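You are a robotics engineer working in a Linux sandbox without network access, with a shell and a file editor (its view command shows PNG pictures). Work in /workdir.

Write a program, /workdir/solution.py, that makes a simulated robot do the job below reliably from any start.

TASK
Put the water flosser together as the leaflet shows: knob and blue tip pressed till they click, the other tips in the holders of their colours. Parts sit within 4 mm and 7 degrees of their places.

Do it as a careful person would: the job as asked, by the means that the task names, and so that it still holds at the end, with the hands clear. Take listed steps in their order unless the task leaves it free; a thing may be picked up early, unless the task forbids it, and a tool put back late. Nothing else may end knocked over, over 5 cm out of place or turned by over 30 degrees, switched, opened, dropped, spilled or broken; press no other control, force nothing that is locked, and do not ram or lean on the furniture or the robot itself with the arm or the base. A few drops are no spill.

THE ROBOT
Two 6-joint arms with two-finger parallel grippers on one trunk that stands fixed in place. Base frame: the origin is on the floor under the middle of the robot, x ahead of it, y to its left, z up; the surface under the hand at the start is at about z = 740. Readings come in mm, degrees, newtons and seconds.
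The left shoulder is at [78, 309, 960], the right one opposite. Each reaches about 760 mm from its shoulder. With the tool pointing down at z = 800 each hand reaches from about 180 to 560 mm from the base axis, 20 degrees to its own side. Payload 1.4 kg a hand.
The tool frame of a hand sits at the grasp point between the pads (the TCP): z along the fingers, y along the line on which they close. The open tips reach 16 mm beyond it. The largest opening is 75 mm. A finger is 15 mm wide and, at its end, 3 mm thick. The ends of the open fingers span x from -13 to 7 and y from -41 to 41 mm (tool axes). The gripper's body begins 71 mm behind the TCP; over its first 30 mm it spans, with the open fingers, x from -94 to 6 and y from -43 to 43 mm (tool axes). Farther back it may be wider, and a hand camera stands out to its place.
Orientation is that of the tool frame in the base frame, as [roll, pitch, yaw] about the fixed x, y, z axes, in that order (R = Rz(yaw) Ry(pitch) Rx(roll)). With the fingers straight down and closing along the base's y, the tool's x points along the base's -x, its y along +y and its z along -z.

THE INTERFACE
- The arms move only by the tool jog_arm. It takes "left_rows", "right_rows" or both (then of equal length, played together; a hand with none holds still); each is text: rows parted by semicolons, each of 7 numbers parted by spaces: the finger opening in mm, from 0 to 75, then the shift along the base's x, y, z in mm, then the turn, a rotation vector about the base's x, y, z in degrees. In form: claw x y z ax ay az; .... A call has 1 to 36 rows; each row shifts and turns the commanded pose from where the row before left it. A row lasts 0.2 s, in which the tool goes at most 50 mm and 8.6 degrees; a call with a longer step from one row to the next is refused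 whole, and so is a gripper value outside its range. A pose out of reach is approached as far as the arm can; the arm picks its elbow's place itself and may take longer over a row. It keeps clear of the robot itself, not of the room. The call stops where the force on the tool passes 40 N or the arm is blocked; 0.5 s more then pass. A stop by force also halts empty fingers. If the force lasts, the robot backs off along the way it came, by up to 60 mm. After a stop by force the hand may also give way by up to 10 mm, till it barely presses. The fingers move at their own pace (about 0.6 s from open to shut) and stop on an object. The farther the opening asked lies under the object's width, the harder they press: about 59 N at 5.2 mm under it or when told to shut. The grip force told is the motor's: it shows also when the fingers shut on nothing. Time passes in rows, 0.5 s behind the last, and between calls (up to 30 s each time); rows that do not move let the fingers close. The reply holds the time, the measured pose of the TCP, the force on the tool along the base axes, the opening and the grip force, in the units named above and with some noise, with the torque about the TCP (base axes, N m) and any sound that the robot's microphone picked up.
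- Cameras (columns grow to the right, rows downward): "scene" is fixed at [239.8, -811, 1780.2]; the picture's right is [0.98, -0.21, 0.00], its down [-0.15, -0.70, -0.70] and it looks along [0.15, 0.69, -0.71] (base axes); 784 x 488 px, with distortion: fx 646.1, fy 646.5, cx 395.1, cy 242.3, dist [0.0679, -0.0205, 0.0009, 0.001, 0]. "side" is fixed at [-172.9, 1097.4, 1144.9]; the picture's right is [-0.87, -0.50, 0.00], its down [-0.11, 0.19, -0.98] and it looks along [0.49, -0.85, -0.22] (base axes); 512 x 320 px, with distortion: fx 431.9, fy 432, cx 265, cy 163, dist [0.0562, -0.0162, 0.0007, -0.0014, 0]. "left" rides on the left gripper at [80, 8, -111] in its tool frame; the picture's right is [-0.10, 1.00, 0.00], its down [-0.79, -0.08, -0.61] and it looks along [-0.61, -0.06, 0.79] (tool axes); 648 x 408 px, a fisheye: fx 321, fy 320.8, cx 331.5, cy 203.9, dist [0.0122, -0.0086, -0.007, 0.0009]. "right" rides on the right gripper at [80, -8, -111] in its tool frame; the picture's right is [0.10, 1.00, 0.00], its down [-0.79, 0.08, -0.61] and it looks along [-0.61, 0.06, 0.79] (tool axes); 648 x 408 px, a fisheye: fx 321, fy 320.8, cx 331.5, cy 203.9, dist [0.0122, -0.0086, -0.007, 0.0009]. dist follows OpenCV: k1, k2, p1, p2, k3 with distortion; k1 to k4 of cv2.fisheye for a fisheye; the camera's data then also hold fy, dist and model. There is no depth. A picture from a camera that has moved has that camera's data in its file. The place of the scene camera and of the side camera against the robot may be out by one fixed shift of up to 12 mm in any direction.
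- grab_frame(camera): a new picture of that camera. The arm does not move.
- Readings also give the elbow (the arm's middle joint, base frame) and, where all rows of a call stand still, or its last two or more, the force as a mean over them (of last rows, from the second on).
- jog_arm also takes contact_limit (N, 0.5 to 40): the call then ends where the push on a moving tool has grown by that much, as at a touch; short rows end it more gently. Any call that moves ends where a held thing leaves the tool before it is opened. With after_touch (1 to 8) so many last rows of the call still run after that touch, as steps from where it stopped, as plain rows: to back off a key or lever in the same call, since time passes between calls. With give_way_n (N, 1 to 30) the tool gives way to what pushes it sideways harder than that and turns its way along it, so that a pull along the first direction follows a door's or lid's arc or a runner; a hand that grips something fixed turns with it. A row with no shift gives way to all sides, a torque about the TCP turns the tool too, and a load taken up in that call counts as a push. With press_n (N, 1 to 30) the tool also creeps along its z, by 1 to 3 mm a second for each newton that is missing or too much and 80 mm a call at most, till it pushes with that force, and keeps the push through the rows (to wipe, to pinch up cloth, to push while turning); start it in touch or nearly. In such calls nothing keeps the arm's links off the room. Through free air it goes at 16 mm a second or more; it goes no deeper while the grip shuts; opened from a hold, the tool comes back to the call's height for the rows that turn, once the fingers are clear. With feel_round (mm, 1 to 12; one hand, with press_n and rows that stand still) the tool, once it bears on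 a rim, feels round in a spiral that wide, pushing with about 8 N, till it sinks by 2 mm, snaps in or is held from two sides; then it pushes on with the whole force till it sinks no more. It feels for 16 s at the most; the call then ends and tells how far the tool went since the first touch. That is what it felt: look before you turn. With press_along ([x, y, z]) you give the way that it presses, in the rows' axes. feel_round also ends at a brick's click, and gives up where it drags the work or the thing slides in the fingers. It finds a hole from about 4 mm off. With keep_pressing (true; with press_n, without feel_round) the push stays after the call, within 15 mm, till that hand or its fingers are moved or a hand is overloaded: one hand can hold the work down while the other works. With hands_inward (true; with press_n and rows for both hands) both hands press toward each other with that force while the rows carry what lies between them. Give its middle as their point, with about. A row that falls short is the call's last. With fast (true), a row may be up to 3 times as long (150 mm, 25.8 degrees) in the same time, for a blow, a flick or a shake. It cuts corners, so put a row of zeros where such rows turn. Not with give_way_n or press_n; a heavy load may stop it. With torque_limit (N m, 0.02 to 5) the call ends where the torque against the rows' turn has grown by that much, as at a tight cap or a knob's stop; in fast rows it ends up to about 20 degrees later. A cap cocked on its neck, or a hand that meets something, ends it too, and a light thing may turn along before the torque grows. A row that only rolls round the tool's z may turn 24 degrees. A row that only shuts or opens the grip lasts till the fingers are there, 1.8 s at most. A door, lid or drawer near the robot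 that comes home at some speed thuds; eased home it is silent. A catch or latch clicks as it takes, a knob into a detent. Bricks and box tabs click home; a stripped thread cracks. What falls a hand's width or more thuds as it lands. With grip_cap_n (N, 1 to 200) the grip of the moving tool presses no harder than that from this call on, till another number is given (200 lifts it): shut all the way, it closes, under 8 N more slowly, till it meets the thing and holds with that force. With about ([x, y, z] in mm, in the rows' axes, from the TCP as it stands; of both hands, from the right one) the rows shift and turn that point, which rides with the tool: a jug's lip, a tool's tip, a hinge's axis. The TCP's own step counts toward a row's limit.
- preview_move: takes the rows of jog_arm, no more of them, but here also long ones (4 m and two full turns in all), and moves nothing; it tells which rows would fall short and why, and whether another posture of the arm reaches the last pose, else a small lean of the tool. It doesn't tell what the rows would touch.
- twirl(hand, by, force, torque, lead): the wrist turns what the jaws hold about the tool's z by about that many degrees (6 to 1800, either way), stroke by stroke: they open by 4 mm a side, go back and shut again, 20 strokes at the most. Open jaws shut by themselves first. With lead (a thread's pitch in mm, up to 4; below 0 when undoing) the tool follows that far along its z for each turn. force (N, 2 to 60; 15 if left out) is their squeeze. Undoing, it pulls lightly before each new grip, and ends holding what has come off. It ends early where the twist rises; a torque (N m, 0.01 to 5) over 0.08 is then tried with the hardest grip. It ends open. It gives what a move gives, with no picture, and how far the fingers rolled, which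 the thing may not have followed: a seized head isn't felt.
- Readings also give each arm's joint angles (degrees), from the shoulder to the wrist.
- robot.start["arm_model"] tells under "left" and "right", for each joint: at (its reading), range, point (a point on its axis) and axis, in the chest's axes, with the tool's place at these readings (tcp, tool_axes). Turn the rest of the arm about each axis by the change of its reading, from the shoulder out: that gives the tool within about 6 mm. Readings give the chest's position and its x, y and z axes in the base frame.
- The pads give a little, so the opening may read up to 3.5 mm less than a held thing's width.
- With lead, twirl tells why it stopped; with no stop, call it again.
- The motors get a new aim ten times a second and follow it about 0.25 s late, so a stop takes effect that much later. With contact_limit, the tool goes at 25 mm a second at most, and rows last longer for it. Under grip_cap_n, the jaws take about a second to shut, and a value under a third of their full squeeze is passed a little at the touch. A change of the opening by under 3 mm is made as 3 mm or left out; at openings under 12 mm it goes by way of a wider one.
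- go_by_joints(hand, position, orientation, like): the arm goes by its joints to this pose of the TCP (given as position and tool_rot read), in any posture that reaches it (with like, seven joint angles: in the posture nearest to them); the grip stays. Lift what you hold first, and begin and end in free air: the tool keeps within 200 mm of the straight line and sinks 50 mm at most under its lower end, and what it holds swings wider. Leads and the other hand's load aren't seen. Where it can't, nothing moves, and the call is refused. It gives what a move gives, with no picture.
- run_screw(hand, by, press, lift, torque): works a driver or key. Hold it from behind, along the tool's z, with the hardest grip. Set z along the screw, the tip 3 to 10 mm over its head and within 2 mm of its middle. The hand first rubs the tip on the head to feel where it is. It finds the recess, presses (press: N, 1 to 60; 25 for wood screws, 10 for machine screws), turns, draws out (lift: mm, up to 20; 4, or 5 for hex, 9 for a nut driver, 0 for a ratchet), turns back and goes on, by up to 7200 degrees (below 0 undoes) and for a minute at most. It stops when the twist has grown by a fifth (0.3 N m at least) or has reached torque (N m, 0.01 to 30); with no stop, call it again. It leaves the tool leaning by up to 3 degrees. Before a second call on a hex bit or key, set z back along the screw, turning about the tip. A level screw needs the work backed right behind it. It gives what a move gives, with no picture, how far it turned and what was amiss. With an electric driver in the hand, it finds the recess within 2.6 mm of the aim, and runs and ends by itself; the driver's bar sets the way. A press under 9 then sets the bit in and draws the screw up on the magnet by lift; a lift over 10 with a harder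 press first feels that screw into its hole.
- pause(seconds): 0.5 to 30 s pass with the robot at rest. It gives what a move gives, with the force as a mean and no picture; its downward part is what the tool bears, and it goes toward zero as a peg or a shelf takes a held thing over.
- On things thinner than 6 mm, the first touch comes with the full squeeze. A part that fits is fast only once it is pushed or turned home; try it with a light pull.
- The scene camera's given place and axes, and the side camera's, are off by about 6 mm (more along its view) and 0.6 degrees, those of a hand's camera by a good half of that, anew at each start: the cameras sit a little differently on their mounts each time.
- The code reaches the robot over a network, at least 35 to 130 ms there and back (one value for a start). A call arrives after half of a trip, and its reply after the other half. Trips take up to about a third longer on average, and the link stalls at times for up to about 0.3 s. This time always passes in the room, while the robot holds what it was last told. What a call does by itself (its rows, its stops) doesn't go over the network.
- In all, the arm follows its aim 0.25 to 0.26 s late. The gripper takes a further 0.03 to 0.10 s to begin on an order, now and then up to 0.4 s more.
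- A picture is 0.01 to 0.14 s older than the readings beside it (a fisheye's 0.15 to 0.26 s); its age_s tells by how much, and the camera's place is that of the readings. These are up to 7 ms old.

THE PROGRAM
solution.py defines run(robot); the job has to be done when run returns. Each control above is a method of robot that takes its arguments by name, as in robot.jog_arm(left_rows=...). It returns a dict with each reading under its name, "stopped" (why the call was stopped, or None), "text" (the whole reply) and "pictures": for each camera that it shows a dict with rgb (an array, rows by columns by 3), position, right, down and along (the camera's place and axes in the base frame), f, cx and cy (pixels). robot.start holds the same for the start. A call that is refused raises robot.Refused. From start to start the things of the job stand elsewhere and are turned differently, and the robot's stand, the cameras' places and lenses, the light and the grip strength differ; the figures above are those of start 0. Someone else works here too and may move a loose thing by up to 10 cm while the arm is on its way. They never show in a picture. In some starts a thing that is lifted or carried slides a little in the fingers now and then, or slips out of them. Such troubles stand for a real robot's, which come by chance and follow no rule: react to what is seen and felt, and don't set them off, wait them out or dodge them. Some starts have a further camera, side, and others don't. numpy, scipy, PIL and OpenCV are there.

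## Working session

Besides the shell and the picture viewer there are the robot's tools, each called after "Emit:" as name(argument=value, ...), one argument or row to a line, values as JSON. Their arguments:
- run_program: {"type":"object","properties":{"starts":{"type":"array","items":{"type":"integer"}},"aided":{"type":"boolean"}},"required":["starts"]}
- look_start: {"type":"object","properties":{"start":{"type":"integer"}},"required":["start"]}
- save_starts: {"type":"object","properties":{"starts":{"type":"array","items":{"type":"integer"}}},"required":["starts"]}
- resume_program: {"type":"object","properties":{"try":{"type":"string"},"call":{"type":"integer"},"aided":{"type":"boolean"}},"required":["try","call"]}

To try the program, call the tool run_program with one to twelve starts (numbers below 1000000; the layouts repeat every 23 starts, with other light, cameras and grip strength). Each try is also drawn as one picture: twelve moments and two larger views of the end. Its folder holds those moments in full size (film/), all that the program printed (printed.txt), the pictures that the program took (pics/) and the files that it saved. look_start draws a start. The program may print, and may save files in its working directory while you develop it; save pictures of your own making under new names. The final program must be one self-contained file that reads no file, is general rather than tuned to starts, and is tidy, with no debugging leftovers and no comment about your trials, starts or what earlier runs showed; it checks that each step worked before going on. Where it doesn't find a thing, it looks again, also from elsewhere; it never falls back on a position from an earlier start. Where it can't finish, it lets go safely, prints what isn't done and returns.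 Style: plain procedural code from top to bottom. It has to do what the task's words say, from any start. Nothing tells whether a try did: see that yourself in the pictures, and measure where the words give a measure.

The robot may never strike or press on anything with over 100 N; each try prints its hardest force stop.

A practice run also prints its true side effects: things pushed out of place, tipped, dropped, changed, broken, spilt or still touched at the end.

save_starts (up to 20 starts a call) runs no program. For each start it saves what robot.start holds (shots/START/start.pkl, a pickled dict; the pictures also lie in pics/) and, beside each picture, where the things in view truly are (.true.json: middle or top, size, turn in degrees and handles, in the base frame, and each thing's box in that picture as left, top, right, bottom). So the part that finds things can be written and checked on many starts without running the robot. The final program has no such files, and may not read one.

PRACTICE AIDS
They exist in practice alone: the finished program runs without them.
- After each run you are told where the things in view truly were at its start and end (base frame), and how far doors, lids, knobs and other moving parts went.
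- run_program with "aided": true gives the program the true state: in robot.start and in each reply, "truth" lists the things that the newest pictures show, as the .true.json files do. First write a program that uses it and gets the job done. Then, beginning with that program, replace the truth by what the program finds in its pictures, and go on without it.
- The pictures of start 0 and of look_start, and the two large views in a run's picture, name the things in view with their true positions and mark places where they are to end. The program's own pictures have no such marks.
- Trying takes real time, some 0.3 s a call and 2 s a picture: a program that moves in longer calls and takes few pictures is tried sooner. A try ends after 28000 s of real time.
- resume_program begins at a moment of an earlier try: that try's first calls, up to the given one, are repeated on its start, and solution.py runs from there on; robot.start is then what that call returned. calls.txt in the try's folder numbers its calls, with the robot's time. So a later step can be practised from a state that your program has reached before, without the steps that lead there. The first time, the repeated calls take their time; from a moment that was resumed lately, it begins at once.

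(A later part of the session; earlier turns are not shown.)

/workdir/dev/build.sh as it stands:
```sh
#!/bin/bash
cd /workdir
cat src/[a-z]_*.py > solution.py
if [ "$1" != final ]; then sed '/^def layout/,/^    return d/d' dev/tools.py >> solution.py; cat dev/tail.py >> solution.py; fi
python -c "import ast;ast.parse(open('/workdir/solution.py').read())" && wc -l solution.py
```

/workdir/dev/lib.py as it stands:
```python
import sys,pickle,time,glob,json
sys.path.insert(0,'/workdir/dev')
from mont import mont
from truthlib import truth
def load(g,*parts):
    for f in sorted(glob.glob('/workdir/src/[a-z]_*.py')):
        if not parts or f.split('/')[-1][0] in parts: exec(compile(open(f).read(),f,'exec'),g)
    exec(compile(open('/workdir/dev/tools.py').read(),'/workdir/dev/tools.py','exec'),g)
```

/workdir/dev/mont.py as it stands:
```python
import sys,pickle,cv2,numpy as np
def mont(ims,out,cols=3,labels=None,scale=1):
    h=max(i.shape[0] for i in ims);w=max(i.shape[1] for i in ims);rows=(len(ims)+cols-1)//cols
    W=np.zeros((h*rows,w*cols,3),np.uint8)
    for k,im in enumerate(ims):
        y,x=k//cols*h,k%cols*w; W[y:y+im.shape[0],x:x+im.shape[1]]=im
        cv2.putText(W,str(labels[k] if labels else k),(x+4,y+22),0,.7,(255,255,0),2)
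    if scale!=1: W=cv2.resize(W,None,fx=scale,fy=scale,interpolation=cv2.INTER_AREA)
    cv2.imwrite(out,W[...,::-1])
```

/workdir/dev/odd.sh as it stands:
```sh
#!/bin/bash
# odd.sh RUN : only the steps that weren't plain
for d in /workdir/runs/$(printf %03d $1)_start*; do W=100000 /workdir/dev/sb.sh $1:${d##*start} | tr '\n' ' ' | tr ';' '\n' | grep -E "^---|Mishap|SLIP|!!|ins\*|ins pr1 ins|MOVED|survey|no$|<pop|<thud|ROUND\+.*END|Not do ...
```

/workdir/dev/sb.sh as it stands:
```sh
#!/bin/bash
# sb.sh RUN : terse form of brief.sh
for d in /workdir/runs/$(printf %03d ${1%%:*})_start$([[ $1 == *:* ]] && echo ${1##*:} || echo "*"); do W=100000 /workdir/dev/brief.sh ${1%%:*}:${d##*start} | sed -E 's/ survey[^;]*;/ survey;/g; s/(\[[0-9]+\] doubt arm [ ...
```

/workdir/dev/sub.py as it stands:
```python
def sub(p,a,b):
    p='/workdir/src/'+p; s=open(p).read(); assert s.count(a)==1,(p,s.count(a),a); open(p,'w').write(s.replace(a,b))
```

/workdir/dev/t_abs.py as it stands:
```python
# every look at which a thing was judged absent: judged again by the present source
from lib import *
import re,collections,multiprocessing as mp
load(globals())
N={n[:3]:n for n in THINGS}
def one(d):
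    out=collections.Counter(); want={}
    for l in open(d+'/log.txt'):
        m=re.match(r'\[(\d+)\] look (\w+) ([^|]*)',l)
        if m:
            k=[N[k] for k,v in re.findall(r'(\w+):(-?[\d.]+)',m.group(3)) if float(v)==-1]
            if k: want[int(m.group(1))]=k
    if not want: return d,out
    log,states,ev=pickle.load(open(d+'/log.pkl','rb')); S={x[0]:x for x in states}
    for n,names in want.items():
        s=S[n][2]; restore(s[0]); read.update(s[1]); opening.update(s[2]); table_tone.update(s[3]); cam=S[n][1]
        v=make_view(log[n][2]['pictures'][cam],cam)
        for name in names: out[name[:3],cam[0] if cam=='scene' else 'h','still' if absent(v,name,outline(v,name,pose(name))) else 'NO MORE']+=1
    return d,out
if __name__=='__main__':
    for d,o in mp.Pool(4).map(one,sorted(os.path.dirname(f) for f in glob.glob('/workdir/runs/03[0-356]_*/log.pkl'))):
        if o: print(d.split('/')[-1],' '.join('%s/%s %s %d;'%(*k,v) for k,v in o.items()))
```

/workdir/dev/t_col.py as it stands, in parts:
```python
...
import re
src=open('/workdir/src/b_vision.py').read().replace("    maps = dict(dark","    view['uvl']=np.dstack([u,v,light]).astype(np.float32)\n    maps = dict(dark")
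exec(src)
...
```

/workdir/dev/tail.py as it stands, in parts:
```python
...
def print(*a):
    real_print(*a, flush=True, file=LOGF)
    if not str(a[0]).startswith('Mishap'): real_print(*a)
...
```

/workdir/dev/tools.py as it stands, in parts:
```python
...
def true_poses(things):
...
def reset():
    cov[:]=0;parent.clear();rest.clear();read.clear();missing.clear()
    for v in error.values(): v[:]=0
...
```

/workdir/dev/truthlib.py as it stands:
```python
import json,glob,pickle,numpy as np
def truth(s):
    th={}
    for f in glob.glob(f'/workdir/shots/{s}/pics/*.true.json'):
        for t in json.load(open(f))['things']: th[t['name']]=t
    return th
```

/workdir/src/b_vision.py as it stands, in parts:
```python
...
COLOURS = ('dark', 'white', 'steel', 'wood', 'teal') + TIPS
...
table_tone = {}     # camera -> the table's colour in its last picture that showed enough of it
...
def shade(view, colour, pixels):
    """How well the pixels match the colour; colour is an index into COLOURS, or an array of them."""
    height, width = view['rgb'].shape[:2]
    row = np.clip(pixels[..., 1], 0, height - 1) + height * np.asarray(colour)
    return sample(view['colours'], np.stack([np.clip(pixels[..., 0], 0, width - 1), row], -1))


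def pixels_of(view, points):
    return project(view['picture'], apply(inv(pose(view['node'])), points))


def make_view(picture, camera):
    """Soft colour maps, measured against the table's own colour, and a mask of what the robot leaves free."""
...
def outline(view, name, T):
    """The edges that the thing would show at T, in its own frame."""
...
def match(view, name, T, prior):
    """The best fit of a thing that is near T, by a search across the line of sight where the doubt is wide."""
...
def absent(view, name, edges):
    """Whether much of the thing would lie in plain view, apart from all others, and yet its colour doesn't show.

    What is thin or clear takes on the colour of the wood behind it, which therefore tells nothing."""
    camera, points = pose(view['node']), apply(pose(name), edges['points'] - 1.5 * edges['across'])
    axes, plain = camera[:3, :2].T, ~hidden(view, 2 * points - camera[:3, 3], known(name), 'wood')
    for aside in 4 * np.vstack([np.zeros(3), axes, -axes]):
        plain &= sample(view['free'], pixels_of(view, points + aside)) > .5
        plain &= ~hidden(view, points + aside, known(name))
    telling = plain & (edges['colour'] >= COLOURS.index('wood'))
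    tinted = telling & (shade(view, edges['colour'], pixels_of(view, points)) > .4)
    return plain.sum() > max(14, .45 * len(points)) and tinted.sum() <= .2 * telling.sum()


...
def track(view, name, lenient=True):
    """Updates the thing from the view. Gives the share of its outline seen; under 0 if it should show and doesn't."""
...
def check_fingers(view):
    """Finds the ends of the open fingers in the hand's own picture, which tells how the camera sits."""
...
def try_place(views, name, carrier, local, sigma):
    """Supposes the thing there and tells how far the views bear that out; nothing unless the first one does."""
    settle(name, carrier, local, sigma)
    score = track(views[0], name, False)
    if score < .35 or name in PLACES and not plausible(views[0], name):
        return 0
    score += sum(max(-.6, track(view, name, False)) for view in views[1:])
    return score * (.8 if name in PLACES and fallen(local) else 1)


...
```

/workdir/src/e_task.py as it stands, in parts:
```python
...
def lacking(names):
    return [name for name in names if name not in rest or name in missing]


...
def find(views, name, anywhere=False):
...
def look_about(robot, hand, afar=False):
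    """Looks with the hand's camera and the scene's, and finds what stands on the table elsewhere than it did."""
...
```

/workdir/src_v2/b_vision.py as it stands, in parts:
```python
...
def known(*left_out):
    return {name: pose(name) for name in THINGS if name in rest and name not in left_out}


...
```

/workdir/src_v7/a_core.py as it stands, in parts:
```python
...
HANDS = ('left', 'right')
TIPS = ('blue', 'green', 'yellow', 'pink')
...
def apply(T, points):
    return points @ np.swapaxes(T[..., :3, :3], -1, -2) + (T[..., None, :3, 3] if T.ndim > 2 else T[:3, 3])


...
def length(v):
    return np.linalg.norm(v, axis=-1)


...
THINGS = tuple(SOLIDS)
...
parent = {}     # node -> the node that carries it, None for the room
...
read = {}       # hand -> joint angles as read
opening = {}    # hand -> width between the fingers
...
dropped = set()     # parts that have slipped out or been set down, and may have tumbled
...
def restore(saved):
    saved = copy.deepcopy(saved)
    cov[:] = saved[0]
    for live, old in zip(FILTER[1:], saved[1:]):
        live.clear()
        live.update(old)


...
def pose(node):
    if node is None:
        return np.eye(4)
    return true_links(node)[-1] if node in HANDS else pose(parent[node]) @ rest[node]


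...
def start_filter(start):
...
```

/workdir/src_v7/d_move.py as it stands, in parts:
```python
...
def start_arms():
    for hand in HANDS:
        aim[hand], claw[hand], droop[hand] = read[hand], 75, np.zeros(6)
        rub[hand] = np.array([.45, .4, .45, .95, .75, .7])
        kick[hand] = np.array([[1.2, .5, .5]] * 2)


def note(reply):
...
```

```bash
cd /workdir/dev && sed -i 's/^import re,collections/import os,re,collections/' t_abs.py && time OMP_NUM_THREADS=1 python t_abs.py; df -h /workdir | tail -1
```

```text
030_start10 blu/s NO MORE 21; bas/h still 2; bas/s still 1;
030_start11 kno/s still 1;
030_start3 yel/h still 11; blu/h still 1; blu/h NO MORE 8;
030_start4 kno/h still 7; lid/h still 1; kno/s still 1;
030_start8 kno/h still 2; kno/s still 2;
030_start9 kno/h still 2; kno/s still 1;
031_start12 yel/h NO MORE 2;
031_start13 kno/h still 3; kno/s still 1; yel/h still 3;
031_start14 bas/h still 2; bas/s still 1;
031_start15 lid/h still 8; kno/h still 1;
031_start16 kno/s still 1;
031_start17 bas/s still 1; yel/h still 1;
032_start154 yel/h still 2;
032_start158 yel/s still 1;
032_start159 wan/h still 1;
032_start163 lid/h NO MORE 1;
032_start164 yel/h still 1; yel/s NO MORE 1; bas/h still 2;
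032_start165 lid/h still 1; kno/h still 2; lid/h NO MORE 1; kno/s still 1;
033_start166 tan/h still 1;
033_start167 tan/h still 1; tan/s still 1;
033_start168 kno/h still 1; kno/s still 1;
033_start169 yel/s still 4;
033_start170 blu/h still 1; yel/h still 1; yel/h NO MORE 1;
033_start171 blu/s NO MORE 3;
033_start173 wan/h still 1;
033_start175 bas/h still 2;
033_start177 yel/h still 1;
035_start12 yel/h NO MORE 1; kno/h still 5; kno/s still 2; tan/h still 1; bas/s still 1; bas/h still 1; wan/h still 2;
035_start16 kno/h still 2; kno/s still 1; bas/h still 2; bas/s still 1; lid/h still 2; wan/h still 2; wan/s still 1;
035_start4 bas/h still 4; bas/s still 2; kno/h still 2; kno/s still 1; lid/h still 2; lid/s still 1; wan/h still 1; wan/s still 1;
035_start5 kno/h still 1; kno/s still 1; lid/h still 2; lid/s still 1; wan/h still 2; wan/s still 1;
035_start8 kno/h still 1; kno/s still 1; bas/h still 2; bas/s still 1; lid/h still 2; lid/s still 1;
036_start178 bas/h still 2; bas/s still 1;
036_start180 bas/h still 1; bas/s still 1; tan/h still 2;
036_start181 kno/h still 2; kno/s still 1; bas/h still 1;
036_start183 blu/h NO MORE 1; yel/h still 2;
036_start187 blu/s NO MORE 32; yel/s NO MORE 7; gre/s NO MORE 51;
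/dev/vda        252G   30G   52G  37% /
real	0m17.236s
user	0m20.862s
sys	0m3.092s
```

```bash
cd /workdir/dev && cat > t_yel.py <<'E'
from lib import *
import os,re
load(globals())
ims=[];lab=[]
for d in ['030_start3','031_start13','031_start17','032_start154','032_start158','032_start164','033_start169','033_start170','033_start177','036_start183']:
    d='/workdir/runs/'+d
    want=[int(m.group(1)) for l in open(d+'/log.txt') for m in [re.match(r'\[(\d+)\] look (\w+) ([^|]*)',l)] if m and 'yel:-1.0' in m.group(3)]
    log,states,ev=pickle.load(open(d+'/log.pkl','rb')); S={x[0]:x for x in states}
    for n in want[:1]+want[1:][-1:]:
        s=S[n][2]; restore(s[0]); read.update(s[1]); opening.update(s[2]); table_tone.update(s[3]); cam=S[n][1]
        v=make_view(log[n][2]['pictures'][cam],cam)
        if not absent(v,'yellow',outline(v,'yellow',pose('yellow'))): continue
        c=pixels_of(v,apply(pose('yellow'),np.array([[0,0,40.]])))[0].astype(int); r=45
        im=cv2.resize(np.pad(log[n][2]['pictures'][cam]['rgb'],((r,r),(r,r),(0,0)))[c[1]:c[1]+2*r,c[0]:c[0]+2*r],None,fx=3,fy=3,interpolation=cv2.INTER_CUBIC)
        p=(pixels_of(v,apply(pose('yellow'),outline(v,'yellow',pose('yellow'))['points']))-c+r+.5)*3
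        for q in p.astype(int): cv2.circle(im,q.tolist(),0,(255,0,0),-1)
        ims.append(im); lab.append('%s %d %s'%(d[-8:],n,cam[0])); print(lab[-1],parent['yellow'],length((pose('yellow')-pose(v['node']))[:3,3]).round())
mont(ims,'/workdir/pics/m.png',cols=5,labels=lab)
E
python t_yel.py
```

```text
0_start3 7 r None 692.0
0_start3 314 r None 699.0
_start13 197 r None 565.0
_start13 220 r None 563.0
_start17 57 r None 650.0
start154 284 l None 152.0
start154 286 l None 151.0
start158 357 s base 1001.0
start164 7 r None 696.0
start169 234 s None 1631.0
start169 268 s None 1631.0
start170 104 r None 614.0
start177 296 l left 155.0
start183 159 r None 641.0
start183 339 l None 150.0
```

View /workdir/pics/m.png

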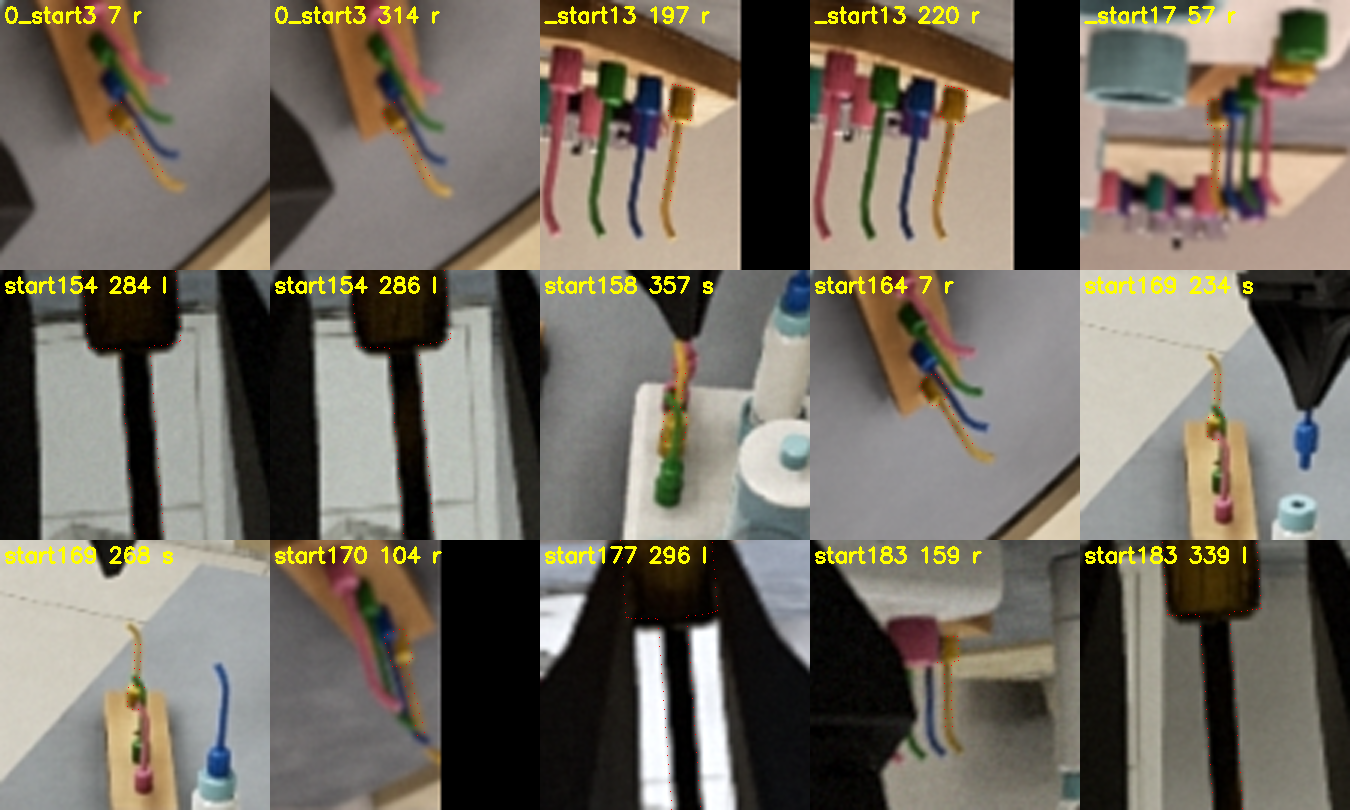

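```bash
cd /workdir/dev && python - <<'E'
from sub import sub
sub('b_vision.py', '''    What is thin or clear takes on the colour of the wood behind it, which therefore tells nothing."""''',
'''    No colour can be told in deep shade, nor before the wood, whose colour thin or clear things take on."""''')
sub('b_vision.py', '''known(name), 'wood')
    for aside in''', '''known(name), 'wood')
    plain &= shade(view, COLOURS.index('dark'), pixels_of(view, points)) < .5
    for aside in''')
sub('b_vision.py', '''    score += sum(max(-.6, track(view, name, False)) for view in views[1:])''',
'''    score += sum(max(-.3 if name in TIPS else -.6, track(view, name, False)) for view in views[1:])''')
E
cd .. && dev/build.sh && awk 'length>120' src/*.py; cd dev && OMP_NUM_THREADS=1 python t_abs.py | grep -v "^035" | grep "NO MORE"; cat t_first.py | head -40; cat t_start.py | head -30
```

```text
2114 solution.py
030_start10 blu/s NO MORE 21; bas/h still 2; bas/s still 1;
030_start3 yel/h still 11; blu/h still 1; blu/h NO MORE 8;
030_start4 kno/h NO MORE 2; kno/h still 5; lid/h NO MORE 1; kno/s still 1;
031_start12 yel/h NO MORE 2;
032_start154 yel/h NO MORE 2;
032_start163 lid/h NO MORE 1;
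032_start164 yel/h still 1; yel/s NO MORE 1; bas/h still 2;
032_start165 lid/h NO MORE 2; kno/h still 2; kno/s still 1;
033_start170 blu/h still 1; yel/h still 1; yel/h NO MORE 1;
033_start171 blu/s NO MORE 3;
033_start177 yel/h NO MORE 1;
036_start183 blu/h NO MORE 1; yel/h still 1; yel/h NO MORE 1;
036_start187 blu/s NO MORE 32; yel/s NO MORE 7; gre/s NO MORE 51;
# t_first.py : first finds from the scene picture over all recorded starts
from lib import *
import os
from multiprocessing import Pool
load(globals(),'a','b','c','d','e')
if not os.path.exists('starts.pkl'):
    out={}
    for d in sorted(glob.glob('/workdir/runs/0[123]*_start*')):
        st=int(d.split('start')[-1])
        if st in out or not os.path.exists(d+'/log.pkl'): continue
        s=pickle.load(open(d+'/log.pkl','rb'))[0][0][2]
        if s.get('time_s',1)==0: out[st]=s
    pickle.dump(out,open('starts.pkl','wb'))
S=pickle.load(open('starts.pkl','rb'))
def one(st):
    start=S[st]
    try: P=true_poses(truth(st).values())
    except Exception: return None
    reset(); table_tone.clear(); start_filter(start); start_arms()
    v=make_view(start['pictures']['scene'],'scene')
    for name in THINGS: find([v],name)
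    return st,[n for n in THINGS if n not in rest],[n for n in THINGS if n in rest and n in P and length(pose(n)[:3,3]-P[n][:3,3])>28]
if __name__=='__main__':
    R=[r for r in Pool(4).map(one,sorted(S)) if r]
    print(len(S),len(R),'none',collections.Counter(n for r in R for n in r[1]),'wrong',[(r[0],r[2]) for r in R if r[2]])
# t_start.py RUN:START.. : replays the looks of a try up to its first grip
from lib import *
load(globals(),'a','b','c','d','e')
class Fake:
    def grab_frame(s,camera): return s.r
def replay(a,verbose=False,upto=60):
    r,_,st=a.partition(':'); d=glob.glob('/workdir/runs/%03d_start%s'%(int(r),st or '*'))[0]
    log=pickle.load(open(d+'/log.pkl','rb'))[0]; start=log[0][2]; P=true_poses(truth(st).values())
    reset(); table_tone.clear(); start_filter(start); start_arms()
    views=[make_view(start['pictures'][c],c) for c in ('scene',*HANDS)]
    f=[check_fingers(v) for v in views[1:]]; f=''
    for name in THINGS:
        find(views[:1],name)
    print(a,f,errs(P))
    robot=Fake(); line=[]; ims=[]; last=None
    for n,(name,k,r) in enumerate(log[1:upto],1):
        if name!='grab_frame':
            note(r)
            if 'grip_cap_n' in k: break
            continue
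        robot.r=r; cam=k['camera']; v=look(robot,cam,cam!='scene' and opening[cam]>74.5)
        if cam=='scene' and last is not None and log[n-1][0]=='grab_frame':
            for t in THINGS:
                if lacking([t]) or opening[last['hand']]>74.5 and last['seen'][t]<0: find([last,v],t)
        last=v if cam!='scene' else None
        if verbose: print(n,cam,' '.join('%s:%.1f'%(t[:3],s) for t,s in v['seen'].items() if s),'|',errs(P),error['left offset'],error['right offset']); ims.append((n,overlay(v)))
        if cam!='scene': line.append('%s%d/%d'%(cam[0],sum(s>0 for s in v['seen'].values()),sum(s<0 for s in v['seen'].values()))+'!'*sum(s==-1 for s in v['seen'].values()))
    print('   ',' '.join(line),errs(P))
    return ims
if __name__=='__main__':
```

```bash
cd /workdir/dev && cat > t_open.py <<'E'
# replays the opening looks of logged tries with the present source
from lib import *
import os
from multiprocessing import Pool
load(globals())
class Fake:
    def __init__(s,log): s.log=log; s.n=0
    def grab_frame(s,camera):
        s.n+=1; return s.log[s.n][2]
def one(d):
    st=int(d.split('start')[-1]); log=pickle.load(open(d+'/log.pkl','rb'))[0]; start=log[0][2]
    P=true_poses(truth(st%23).values())
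    reset(); table_tone.clear(); dropped.clear(); start_filter(start); start_arms()
    for h in HANDS: check_fingers(make_view(start['pictures'][h],h))
    v=make_view(start['pictures']['scene'],'scene')
    for name in THINGS: find([v],name)
    r=Fake(log); looks=0
    while looks<2:
        call,k,reply=log[r.n+1]
        if call=='grab_frame': look_about(r,k['camera'],True); looks+=1
        else: note(reply); r.n+=1
    return st,lacking(THINGS),[(n,round(length(pose(n)[:3,3]-P[n][:3,3]))) for n in THINGS if n in rest and n in P and length(pose(n)[:3,3]-P[n][:3,3])>28]
if __name__=='__main__':
    R=Pool(4).map(one,sorted(os.path.dirname(f) for f in glob.glob('/workdir/runs/03[0-36]_*/log.pkl')))
    print(len(R),[r for r in R if r[1] or r[2]])
E
time OMP_NUM_THREADS=1 python t_open.py; cd /workdir; mv src src_new; cp -r src_v7 src; (cd dev; OMP_NUM_THREADS=1 python t_open.py); rm -r src; mv src_new src
```

```text
48 [(169, ['yellow'], []), (184, [], [('lid', 614)])]
48 [(12, [], [('yellow', 70)]), (164, ['yellow'], []), (169, ['yellow'], []), (184, [], [('lid', 614)]), (187, ['blue', 'yellow'], [])]
real	2m13.605s
user	4m20.205s
sys	0m2.194s
```

```bash
cd /workdir && dev/build.sh && diff -r src_v7 src | wc -l
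```

```text
2114 solution.py
20
```

Emit:
run_program(
  starts=[187,190,191,192,193,194,195,196,197,198,199,200],
)

```text
start 187: the program ran to its end; ended at 591 s after 420 calls; force stops 0; side effects: none; picture: runs/037_start187/film.png
truly, at the start (base frame, mm): flosser base middle [480.0, 22.0, 774.0], turned 111.0 degrees; flosser tank middle [689.0, -224.0, 792.0], turned 134.0 degrees; flosser tank lid middle [402.0, -201.0, 752.0], turned 77.0 degrees; flosser wand middle [545.0, 167.0, 799.0], turned 82.0 degrees; pink flosser tip middle [412.0, 192.0, 792.0], turned -113.0 degrees; yellow flosser tip middle [465.0, 316.0, 792.0], turned -113.0 degrees; green flosser tip middle [430.0, 233.0, 792.0], turned -113.0 degrees; pressure knob middle [633.0, 0.0, 748.0], turned 80.0 degrees; blue flosser tip middle [448.0, 275.0, 792.0], turned -113.0 degrees; tip block middle [440.0, 253.0, 750.0], turned -113.0 degrees
truly, at the end (base frame, mm): flosser base middle [458.0, 6.0, 774.0], turned -82.0 degrees; flosser tank middle [487.0, -43.0, 836.0], turned 152.0 degrees; flosser tank lid middle [487.0, -44.0, 894.0], turned 93.0 degrees; flosser wand middle [473.0, 60.0, 843.0], turned 65.0 degrees; pink flosser tip middle [411.0, 74.0, 831.0], turned -150.0 degrees; yellow flosser tip middle [414.0, 38.0, 831.0], turned -148.0 degrees; green flosser tip middle [419.0, 2.0, 831.0], turned -119.0 degrees; pressure knob middle [428.0, -54.0, 792.0], turned 69.0 degrees; blue flosser tip middle [472.0, 61.0, 935.0], turned -125.0 degrees; tip block middle [440.0, 252.0, 750.0], turned -113.0 degrees
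The flosser is put together.

start 190: the program ran to its end; ended at 649 s after 467 calls; force stops 0; side effects: none; picture: runs/037_start190/film.png
truly, at the start (base frame, mm): flosser base middle [538.0, 86.0, 774.0], turned -58.0 degrees; flosser tank middle [459.0, -190.0, 792.0], turned -121.0 degrees; flosser tank lid middle [556.0, -119.0, 752.0], turned -5.0 degrees; flosser wand middle [387.0, -4.0, 799.0], turned 87.0 degrees; pink flosser tip middle [364.0, 174.0, 792.0], turned -73.0 degrees; yellow flosser tip middle [324.0, 303.0, 792.0], turned -73.0 degrees; green flosser tip middle [350.0, 217.0, 792.0], turned -73.0 degrees; pressure knob middle [365.0, -84.0, 748.0], turned -47.0 degrees; blue flosser tip middle [337.0, 260.0, 792.0], turned -73.0 degrees; tip block middle [346.0, 239.0, 750.0], turned -73.0 degrees
truly, at the end (base frame, mm): flosser base middle [498.0, 63.0, 774.0], turned -55.0 degrees; flosser tank middle [546.0, 34.0, 836.0], turned -109.0 degrees; flosser tank lid middle [545.0, 34.0, 894.0], turned 12.0 degrees; flosser wand middle [486.0, 119.0, 843.0], turned 93.0 degrees; pink flosser tip middle [425.0, 102.0, 831.0], turned -145.0 degrees; yellow flosser tip middle [444.0, 73.0, 831.0], turned -132.0 degrees; green flosser tip middle [464.0, 42.0, 831.0], turned -91.0 degrees; pressure knob middle [498.0, -4.0, 792.0], turned -13.0 degrees; blue flosser tip middle [484.0, 119.0, 935.0], turned -105.0 degrees; tip block middle [347.0, 237.0, 750.0], turned -73.0 degrees
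The flosser is put together.

start 191: the program ran to its end; ended at 527 s after 385 calls; force stops 0; side effects: none; picture: runs/037_start191/film.png
truly, at the start (base frame, mm): flosser base middle [522.0, 42.0, 774.0], turned -118.0 degrees; flosser tank middle [463.0, -261.0, 792.0], turned 168.0 degrees; flosser tank lid middle [634.0, -169.0, 752.0], turned 96.0 degrees; flosser wand middle [736.0, 225.0, 799.0], turned 81.0 degrees; pink flosser tip middle [515.0, 249.0, 792.0], turned -95.0 degrees; yellow flosser tip middle [527.0, 383.0, 792.0], turned -95.0 degrees; green flosser tip middle [519.0, 294.0, 792.0], turned -95.0 degrees; pressure knob middle [705.0, -187.0, 748.0], turned -79.0 degrees; blue flosser tip middle [523.0, 339.0, 792.0], turned -95.0 degrees; tip block middle [523.0, 316.0, 750.0], turned -95.0 degrees
truly, at the end (base frame, mm): flosser base middle [507.0, -5.0, 774.0], turned -108.0 degrees; flosser tank middle [511.0, -61.0, 836.0], turned 180.0 degrees; flosser tank lid middle [511.0, -62.0, 894.0], turned 112.0 degrees; flosser wand middle [544.0, 38.0, 843.0], turned 63.0 degrees; pink flosser tip middle [492.0, 76.0, 831.0], turned -138.0 degrees; yellow flosser tip middle [481.0, 42.0, 831.0], turned -143.0 degrees; green flosser tip middle [469.0, 8.0, 831.0], turned -120.0 degrees; pressure knob middle [454.0, -45.0, 792.0], turned -42.0 degrees; blue flosser tip middle [542.0, 39.0, 935.0], turned -126.0 degrees; tip block middle [522.0, 315.0, 750.0], turned -95.0 degrees
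The flosser is put together.

start 192: the program ran to its end; ended at 623 s after 417 calls; force stops 0; side effects: none; picture: runs/037_start192/film.png
truly, at the start (base frame, mm): flosser base middle [520.0, 23.0, 774.0], turned -139.0 degrees; flosser tank middle [337.0, -91.0, 792.0], turned -15.0 degrees; flosser tank lid middle [427.0, -238.0, 752.0], turned 56.0 degrees; flosser wand middle [438.0, 171.0, 799.0], turned -158.0 degrees; pink flosser tip middle [379.0, 246.0, 792.0], turned -65.0 degrees; yellow flosser tip middle [323.0, 368.0, 792.0], turned -65.0 degrees; green flosser tip middle [361.0, 286.0, 792.0], turned -65.0 degrees; pressure knob middle [305.0, 71.0, 748.0], turned 139.0 degrees; blue flosser tip middle [342.0, 327.0, 792.0], turned -65.0 degrees; tip block middle [353.0, 308.0, 750.0], turned -65.0 degrees
truly, at the end (base frame, mm): flosser base middle [480.0, 21.0, 774.0], turned -83.0 degrees; flosser tank middle [507.0, -28.0, 836.0], turned -25.0 degrees; flosser tank lid middle [507.0, -28.0, 894.0], turned 75.0 degrees; flosser wand middle [496.0, 76.0, 843.0], turned -171.0 degrees; pink flosser tip middle [433.0, 89.0, 831.0], turned -138.0 degrees; yellow flosser tip middle [438.0, 54.0, 831.0], turned -176.0 degrees; green flosser tip middle [440.0, 17.0, 831.0], turned -120.0 degrees; pressure knob middle [449.0, -38.0, 792.0], turned 115.0 degrees; blue flosser tip middle [494.0, 76.0, 935.0], turned -114.0 degrees; tip block middle [356.0, 307.0, 750.0], turned -66.0 degrees
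The flosser is put together.

start 193: the program ran to its end; ended at 491 s after 358 calls; force stops 0; side effects: none; picture: runs/037_start193/film.png
truly, at the start (base frame, mm): flosser base middle [336.0, -26.0, 774.0], turned 109.0 degrees; flosser tank middle [539.0, -33.0, 792.0], turned 180.0 degrees; flosser tank lid middle [438.0, -276.0, 752.0], turned -77.0 degrees; flosser wand middle [342.0, 200.0, 799.0], turned 27.0 degrees; pink flosser tip middle [493.0, 99.0, 792.0], turned -112.0 degrees; yellow flosser tip middle [543.0, 224.0, 792.0], turned -112.0 degrees; green flosser tip middle [510.0, 141.0, 792.0], turned -112.0 degrees; pressure knob middle [288.0, -281.0, 748.0], turned -86.0 degrees; blue flosser tip middle [526.0, 182.0, 792.0], turned -112.0 degrees; tip block middle [520.0, 161.0, 750.0], turned -112.0 degrees
truly, at the end (base frame, mm): flosser base middle [336.0, -26.0, 774.0], turned 109.0 degrees; flosser tank middle [298.0, 16.0, 836.0], turned -151.0 degrees; flosser tank lid middle [298.0, 17.0, 894.0], turned -22.0 degrees; flosser wand middle [332.0, -82.0, 843.0], turned -6.0 degrees; pink flosser tip middle [395.0, -80.0, 831.0], turned -164.0 degrees; yellow flosser tip middle [383.0, -46.0, 831.0], turned -167.0 degrees; green flosser tip middle [371.0, -13.0, 831.0], turned -126.0 degrees; pressure knob middle [355.0, 38.0, 792.0], turned -91.0 degrees; blue flosser tip middle [331.0, -80.0, 935.0], turned -156.0 degrees; tip block middle [517.0, 159.0, 750.0], turned -112.0 degrees
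The flosser is put together.

start 194: the program ran to its end; ended at 599 s after 398 calls; force stops 0; side effects: none; picture: runs/037_start194/film.png
truly, at the start (base frame, mm): flosser base middle [634.0, -6.0, 774.0], turned -72.0 degrees; flosser tank middle [468.0, -267.0, 792.0], turned -159.0 degrees; flosser tank lid middle [639.0, -193.0, 752.0], turned -63.0 degrees; flosser wand middle [486.0, 399.0, 799.0], turned 129.0 degrees; pink flosser tip middle [471.0, 135.0, 792.0], turned -99.0 degrees; yellow flosser tip middle [492.0, 269.0, 792.0], turned -99.0 degrees; green flosser tip middle [478.0, 180.0, 792.0], turned -99.0 degrees; pressure knob middle [472.0, -120.0, 748.0], turned -58.0 degrees; blue flosser tip middle [485.0, 224.0, 792.0], turned -99.0 degrees; tip block middle [483.0, 202.0, 750.0], turned -99.0 degrees
truly, at the end (base frame, mm): flosser base middle [546.0, 5.0, 774.0], turned -51.0 degrees; flosser tank middle [595.0, -22.0, 836.0], turned -132.0 degrees; flosser tank lid middle [595.0, -22.0, 894.0], turned -50.0 degrees; flosser wand middle [530.0, 59.0, 843.0], turned 93.0 degrees; pink flosser tip middle [470.0, 38.0, 831.0], turned -123.0 degrees; yellow flosser tip middle [493.0, 10.0, 831.0], turned -131.0 degrees; green flosser tip middle [515.0, -19.0, 831.0], turned -117.0 degrees; pressure knob middle [551.0, -62.0, 792.0], turned -55.0 degrees; blue flosser tip middle [529.0, 60.0, 935.0], turned -111.0 degrees; tip block middle [484.0, 201.0, 750.0], turned -98.0 degrees
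The flosser is put together.

start 195: the program ran to its end; ended at 534 s after 395 calls; force stops 0; side effects: none; picture: runs/037_start195/film.png
truly, at the start (base frame, mm): flosser base middle [630.0, 132.0, 774.0], turned -85.0 degrees; flosser tank middle [479.0, 106.0, 792.0], turned 163.0 degrees; flosser tank lid middle [527.0, -52.0, 752.0], turned 0.0 degrees; flosser wand middle [696.0, 309.0, 799.0], turned -32.0 degrees; pink flosser tip middle [422.0, 242.0, 792.0], turned -88.0 degrees; yellow flosser tip middle [417.0, 377.0, 792.0], turned -88.0 degrees; green flosser tip middle [421.0, 287.0, 792.0], turned -88.0 degrees; pressure knob middle [511.0, 33.0, 748.0], turned 8.0 degrees; blue flosser tip middle [419.0, 332.0, 792.0], turned -88.0 degrees; tip block middle [421.0, 309.0, 750.0], turned -88.0 degrees
truly, at the end (base frame, mm): flosser base middle [589.0, 248.0, 774.0], turned -87.0 degrees; flosser tank middle [614.0, 198.0, 836.0], turned 172.0 degrees; flosser tank lid middle [614.0, 198.0, 894.0], turned 20.0 degrees; flosser wand middle [609.0, 301.0, 843.0], turned -28.0 degrees; pink flosser tip middle [546.0, 319.0, 831.0], turned -128.0 degrees; yellow flosser tip middle [547.0, 283.0, 831.0], turned -116.0 degrees; green flosser tip middle [549.0, 246.0, 831.0], turned -92.0 degrees; pressure knob middle [554.0, 191.0, 792.0], turned 35.0 degrees; blue flosser tip middle [607.0, 301.0, 935.0], turned -99.0 degrees; tip block middle [422.0, 309.0, 750.0], turned -87.0 degrees
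The flosser is put together.

start 196: the program ran to its end; ended at 534 s after 382 calls; force stops 0; side effects: none; picture: runs/037_start196/film.png
truly, at the start (base frame, mm): flosser base middle [500.0, 66.0, 774.0], turned -39.0 degrees; flosser tank middle [443.0, -113.0, 792.0], turned 155.0 degrees; flosser tank lid middle [713.0, 75.0, 752.0], turned -91.0 degrees; flosser wand middle [659.0, 264.0, 799.0], turned -142.0 degrees; pink flosser tip middle [468.0, 274.0, 792.0], turned -128.0 degrees; yellow flosser tip middle [551.0, 380.0, 792.0], turned -128.0 degrees; green flosser tip middle [496.0, 309.0, 792.0], turned -128.0 degrees; pressure knob middle [667.0, 148.0, 748.0], turned 21.0 degrees; blue flosser tip middle [523.0, 344.0, 792.0], turned -128.0 degrees; tip block middle [511.0, 326.0, 750.0], turned -128.0 degrees
truly, at the end (base frame, mm): flosser base middle [500.0, 66.0, 774.0], turned -39.0 degrees; flosser tank middle [554.0, 51.0, 836.0], turned 176.0 degrees; flosser tank lid middle [555.0, 51.0, 894.0], turned -84.0 degrees; flosser wand middle [474.0, 116.0, 843.0], turned -169.0 degrees; pink flosser tip middle [419.0, 83.0, 831.0], turned -135.0 degrees; yellow flosser tip middle [447.0, 60.0, 831.0], turned -123.0 degrees; green flosser tip middle [474.0, 37.0, 831.0], turned -111.0 degrees; pressure knob middle [519.0, 2.0, 792.0], turned 43.0 degrees; blue flosser tip middle [472.0, 117.0, 935.0], turned -117.0 degrees; tip block middle [510.0, 325.0, 750.0], turned -128.0 degrees
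The flosser is put together.

start 197: the program ran to its end; ended at 724 s after 464 calls; force stops 0; side effects: none; picture: runs/037_start197/film.png
truly, at the start (base frame, mm): flosser base middle [498.0, 94.0, 774.0], turned 105.0 degrees; flosser tank middle [495.0, -241.0, 792.0], turned 95.0 degrees; flosser tank lid middle [333.0, -245.0, 752.0], turned -33.0 degrees; flosser wand middle [621.0, 225.0, 799.0], turned 98.0 degrees; pink flosser tip middle [376.0, 303.0, 792.0], turned -66.0 degrees; yellow flosser tip middle [320.0, 426.0, 792.0], turned -66.0 degrees; green flosser tip middle [357.0, 344.0, 792.0], turned -66.0 degrees; pressure knob middle [370.0, -66.0, 748.0], turned 40.0 degrees; blue flosser tip middle [339.0, 385.0, 792.0], turned -66.0 degrees; tip block middle [350.0, 366.0, 750.0], turned -66.0 degrees
truly, at the end (base frame, mm): flosser base middle [441.0, 90.0, 774.0], turned -3.0 degrees; flosser tank middle [495.0, 108.0, 836.0], turned 152.0 degrees; flosser tank lid middle [495.0, 108.0, 894.0], turned 24.0 degrees; flosser wand middle [390.0, 115.0, 843.0], turned 78.0 degrees; pink flosser tip middle [365.0, 56.0, 831.0], turned -100.0 degrees; yellow flosser tip middle [401.0, 54.0, 831.0], turned -93.0 degrees; green flosser tip middle [437.0, 53.0, 831.0], turned -117.0 degrees; pressure knob middle [494.0, 49.0, 792.0], turned 42.0 degrees; blue flosser tip middle [390.0, 116.0, 935.0], turned -129.0 degrees; tip block middle [350.0, 366.0, 750.0], turned -66.0 degrees
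The flosser is put together.

start 198: the program ran to its end; ended at 555 s after 390 calls; force stops 0; side effects: none; picture: runs/037_start198/film.png
truly, at the start (base frame, mm): flosser base middle [420.0, -137.0, 774.0], turned 49.0 degrees; flosser tank middle [475.0, -396.0, 792.0], turned -17.0 degrees; flosser tank lid middle [377.0, -323.0, 752.0], turned 40.0 degrees; flosser wand middle [460.0, 153.0, 799.0], turned 53.0 degrees; pink flosser tip middle [386.0, 70.0, 792.0], turned -91.0 degrees; yellow flosser tip middle [388.0, 205.0, 792.0], turned -91.0 degrees; green flosser tip middle [386.0, 115.0, 792.0], turned -91.0 degrees; pressure knob middle [672.0, -122.0, 748.0], turned 26.0 degrees; blue flosser tip middle [387.0, 160.0, 792.0], turned -91.0 degrees; tip block middle [389.0, 138.0, 750.0], turned -91.0 degrees
truly, at the end (base frame, mm): flosser base middle [422.0, -122.0, 774.0], turned -56.0 degrees; flosser tank middle [469.0, -154.0, 836.0], turned 15.0 degrees; flosser tank lid middle [468.0, -153.0, 894.0], turned 62.0 degrees; flosser wand middle [412.0, -67.0, 843.0], turned 26.0 degrees; pink flosser tip middle [350.0, -82.0, 831.0], turned -147.0 degrees; yellow flosser tip middle [369.0, -112.0, 831.0], turned -134.0 degrees; green flosser tip middle [389.0, -142.0, 831.0], turned -123.0 degrees; pressure knob middle [421.0, -189.0, 792.0], turned 4.0 degrees; blue flosser tip middle [410.0, -65.0, 935.0], turned -135.0 degrees; tip block middle [390.0, 138.0, 750.0], turned -92.0 degrees
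The flosser is put together.

start 199: the program ran to its end; ended at 534 s after 350 calls; force stops 0; side effects: none; picture: runs/037_start199/film.png
truly, at the start (base frame, mm): flosser base middle [521.0, -63.0, 774.0], turned 169.0 degrees; flosser tank middle [490.0, 99.0, 792.0], turned 158.0 degrees; flosser tank lid middle [283.0, -16.0, 752.0], turned -80.0 degrees; flosser wand middle [484.0, 309.0, 799.0], turned -119.0 degrees; pink flosser tip middle [358.0, 260.0, 792.0], turned -69.0 degrees; yellow flosser tip middle [310.0, 386.0, 792.0], turned -69.0 degrees; green flosser tip middle [342.0, 302.0, 792.0], turned -69.0 degrees; pressure knob middle [257.0, -85.0, 748.0], turned -30.0 degrees; blue flosser tip middle [326.0, 344.0, 792.0], turned -69.0 degrees; tip block middle [335.0, 324.0, 750.0], turned -69.0 degrees
truly, at the end (base frame, mm): flosser base middle [408.0, -62.0, 774.0], turned -91.0 degrees; flosser tank middle [428.0, -115.0, 836.0], turned 132.0 degrees; flosser tank lid middle [428.0, -116.0, 894.0], turned -117.0 degrees; flosser wand middle [430.0, -10.0, 843.0], turned -161.0 degrees; pink flosser tip middle [371.0, 13.0, 831.0], turned -175.0 degrees; yellow flosser tip middle [370.0, -23.0, 831.0], turned 178.0 degrees; green flosser tip middle [368.0, -60.0, 831.0], turned -126.0 degrees; pressure knob middle [369.0, -116.0, 792.0], turned 7.0 degrees; blue flosser tip middle [430.0, -9.0, 935.0], turned -118.0 degrees; tip block middle [336.0, 324.0, 750.0], turned -70.0 degrees
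The flosser is put together.

start 200: the program ran to its end; ended at 579 s after 389 calls; force stops 0; side effects: none; picture: runs/037_start200/film.png
truly, at the start (base frame, mm): flosser base middle [493.0, 4.0, 774.0], turned 95.0 degrees; flosser tank middle [347.0, -200.0, 792.0], turned 103.0 degrees; flosser tank lid middle [364.0, 123.0, 752.0], turned 23.0 degrees; flosser wand middle [637.0, 267.0, 799.0], turned -86.0 degrees; pink flosser tip middle [385.0, 305.0, 792.0], turned -112.0 degrees; yellow flosser tip middle [436.0, 430.0, 792.0], turned -112.0 degrees; green flosser tip middle [402.0, 346.0, 792.0], turned -112.0 degrees; pressure knob middle [598.0, 104.0, 748.0], turned -104.0 degrees; blue flosser tip middle [419.0, 388.0, 792.0], turned -112.0 degrees; tip block middle [412.0, 366.0, 750.0], turned -112.0 degrees
truly, at the end (base frame, mm): flosser base middle [475.0, 41.0, 774.0], turned -104.0 degrees; flosser tank middle [483.0, -15.0, 836.0], turned 120.0 degrees; flosser tank lid middle [482.0, -16.0, 894.0], turned 4.0 degrees; flosser wand middle [508.0, 87.0, 843.0], turned -113.0 degrees; pink flosser tip middle [455.0, 122.0, 831.0], turned -164.0 degrees; yellow flosser tip middle [447.0, 87.0, 831.0], turned -176.0 degrees; green flosser tip middle [436.0, 52.0, 831.0], turned -140.0 degrees; pressure knob middle [425.0, -3.0, 792.0], turned -116.0 degrees; blue flosser tip middle [507.0, 87.0, 935.0], turned -121.0 degrees; tip block middle [411.0, 364.0, 750.0], turned -112.0 degrees
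The flosser is put together.
```

```bash
cd /workdir && dev/odd.sh 37; cp -r src src_v8; dev/build.sh final; python - <<'E'
import ast,re
s=open('/workdir/solution.py').read(); t=ast.parse(s)
names=[n.name for n in t.body if isinstance(n,ast.FunctionDef)]+[x.id for n in t.body if isinstance(n,ast.Assign) for g in n.targets for x in ast.walk(g) if isinstance(x,ast.Name)]
print('unused',[n for n in names if len(re.findall(r'\b'+n+r'\b',s))<2])
print('imports',[ast.unparse(n) for n in t.body if isinstance(n,(ast.Import,ast.ImportFrom))])
print('io',re.findall(r'.*(?:open\(|imwrite|pickle|truth|print\().*',s))
E
grep -n -i -E "#.*(start [0-9]|trial|run [0-9]|earlier|debug|todo)" solution.py; tail -5 solution.py; md5sum solution.py
```

```text
#187 [8] ;
#190 [8] ROUND+ [40] survey; [179] wand L62/20: 1 [196] SLIP wand left [6 -4 -41] agree 70 112 ins [218] SLIP wand left [-2 1 -6] agree 48 104 pr1 ins OK;
#191 doubt [8] ;
#192 [8] ROUND+ [44] survey;
#193 [8] ;
#194 [8] ROUND+ [8] base L50/40: 1 Mishap: the base was not where it had been [17] search base True [17] survey;
#195 [8] ;
#196 doubt [8] ;
#197 [8] ROUND+ [60] survey; [128] tank R55/40: 1 Mishap: the tank was not where it had been doubt [137] search tank True (([504, -330, 740]), 0) MOVED 98 [137] survey;
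#198 [8] ;
#199 [8] ;
#200 [8] ; [27] base L50/30: 1 Mishap: the base was not where it had been [38] search base True [38] survey;
1982 solution.py
unused ['run']
imports ['import collections', 'import copy', 'import itertools', 'import re', 'import cv2', 'import numpy as np', 'from scipy.spatial.transform import Rotation']
io ["        print('Mishap:', mishap)", "    print('Not done: ' + ', '.join(undone()) if undone() else 'The flosser is put together.')"]
        if not undone():
            break
    for leave, hand in itertools.product((set_down, lay_aside), HANDS):
        attempt(robot, put_away, hand, leave)
    print('Not done: ' + ', '.join(undone()) if undone() else 'The flosser is put together.')
6ed55280c2592aaf5e503c8f6df72722  solution.py
```

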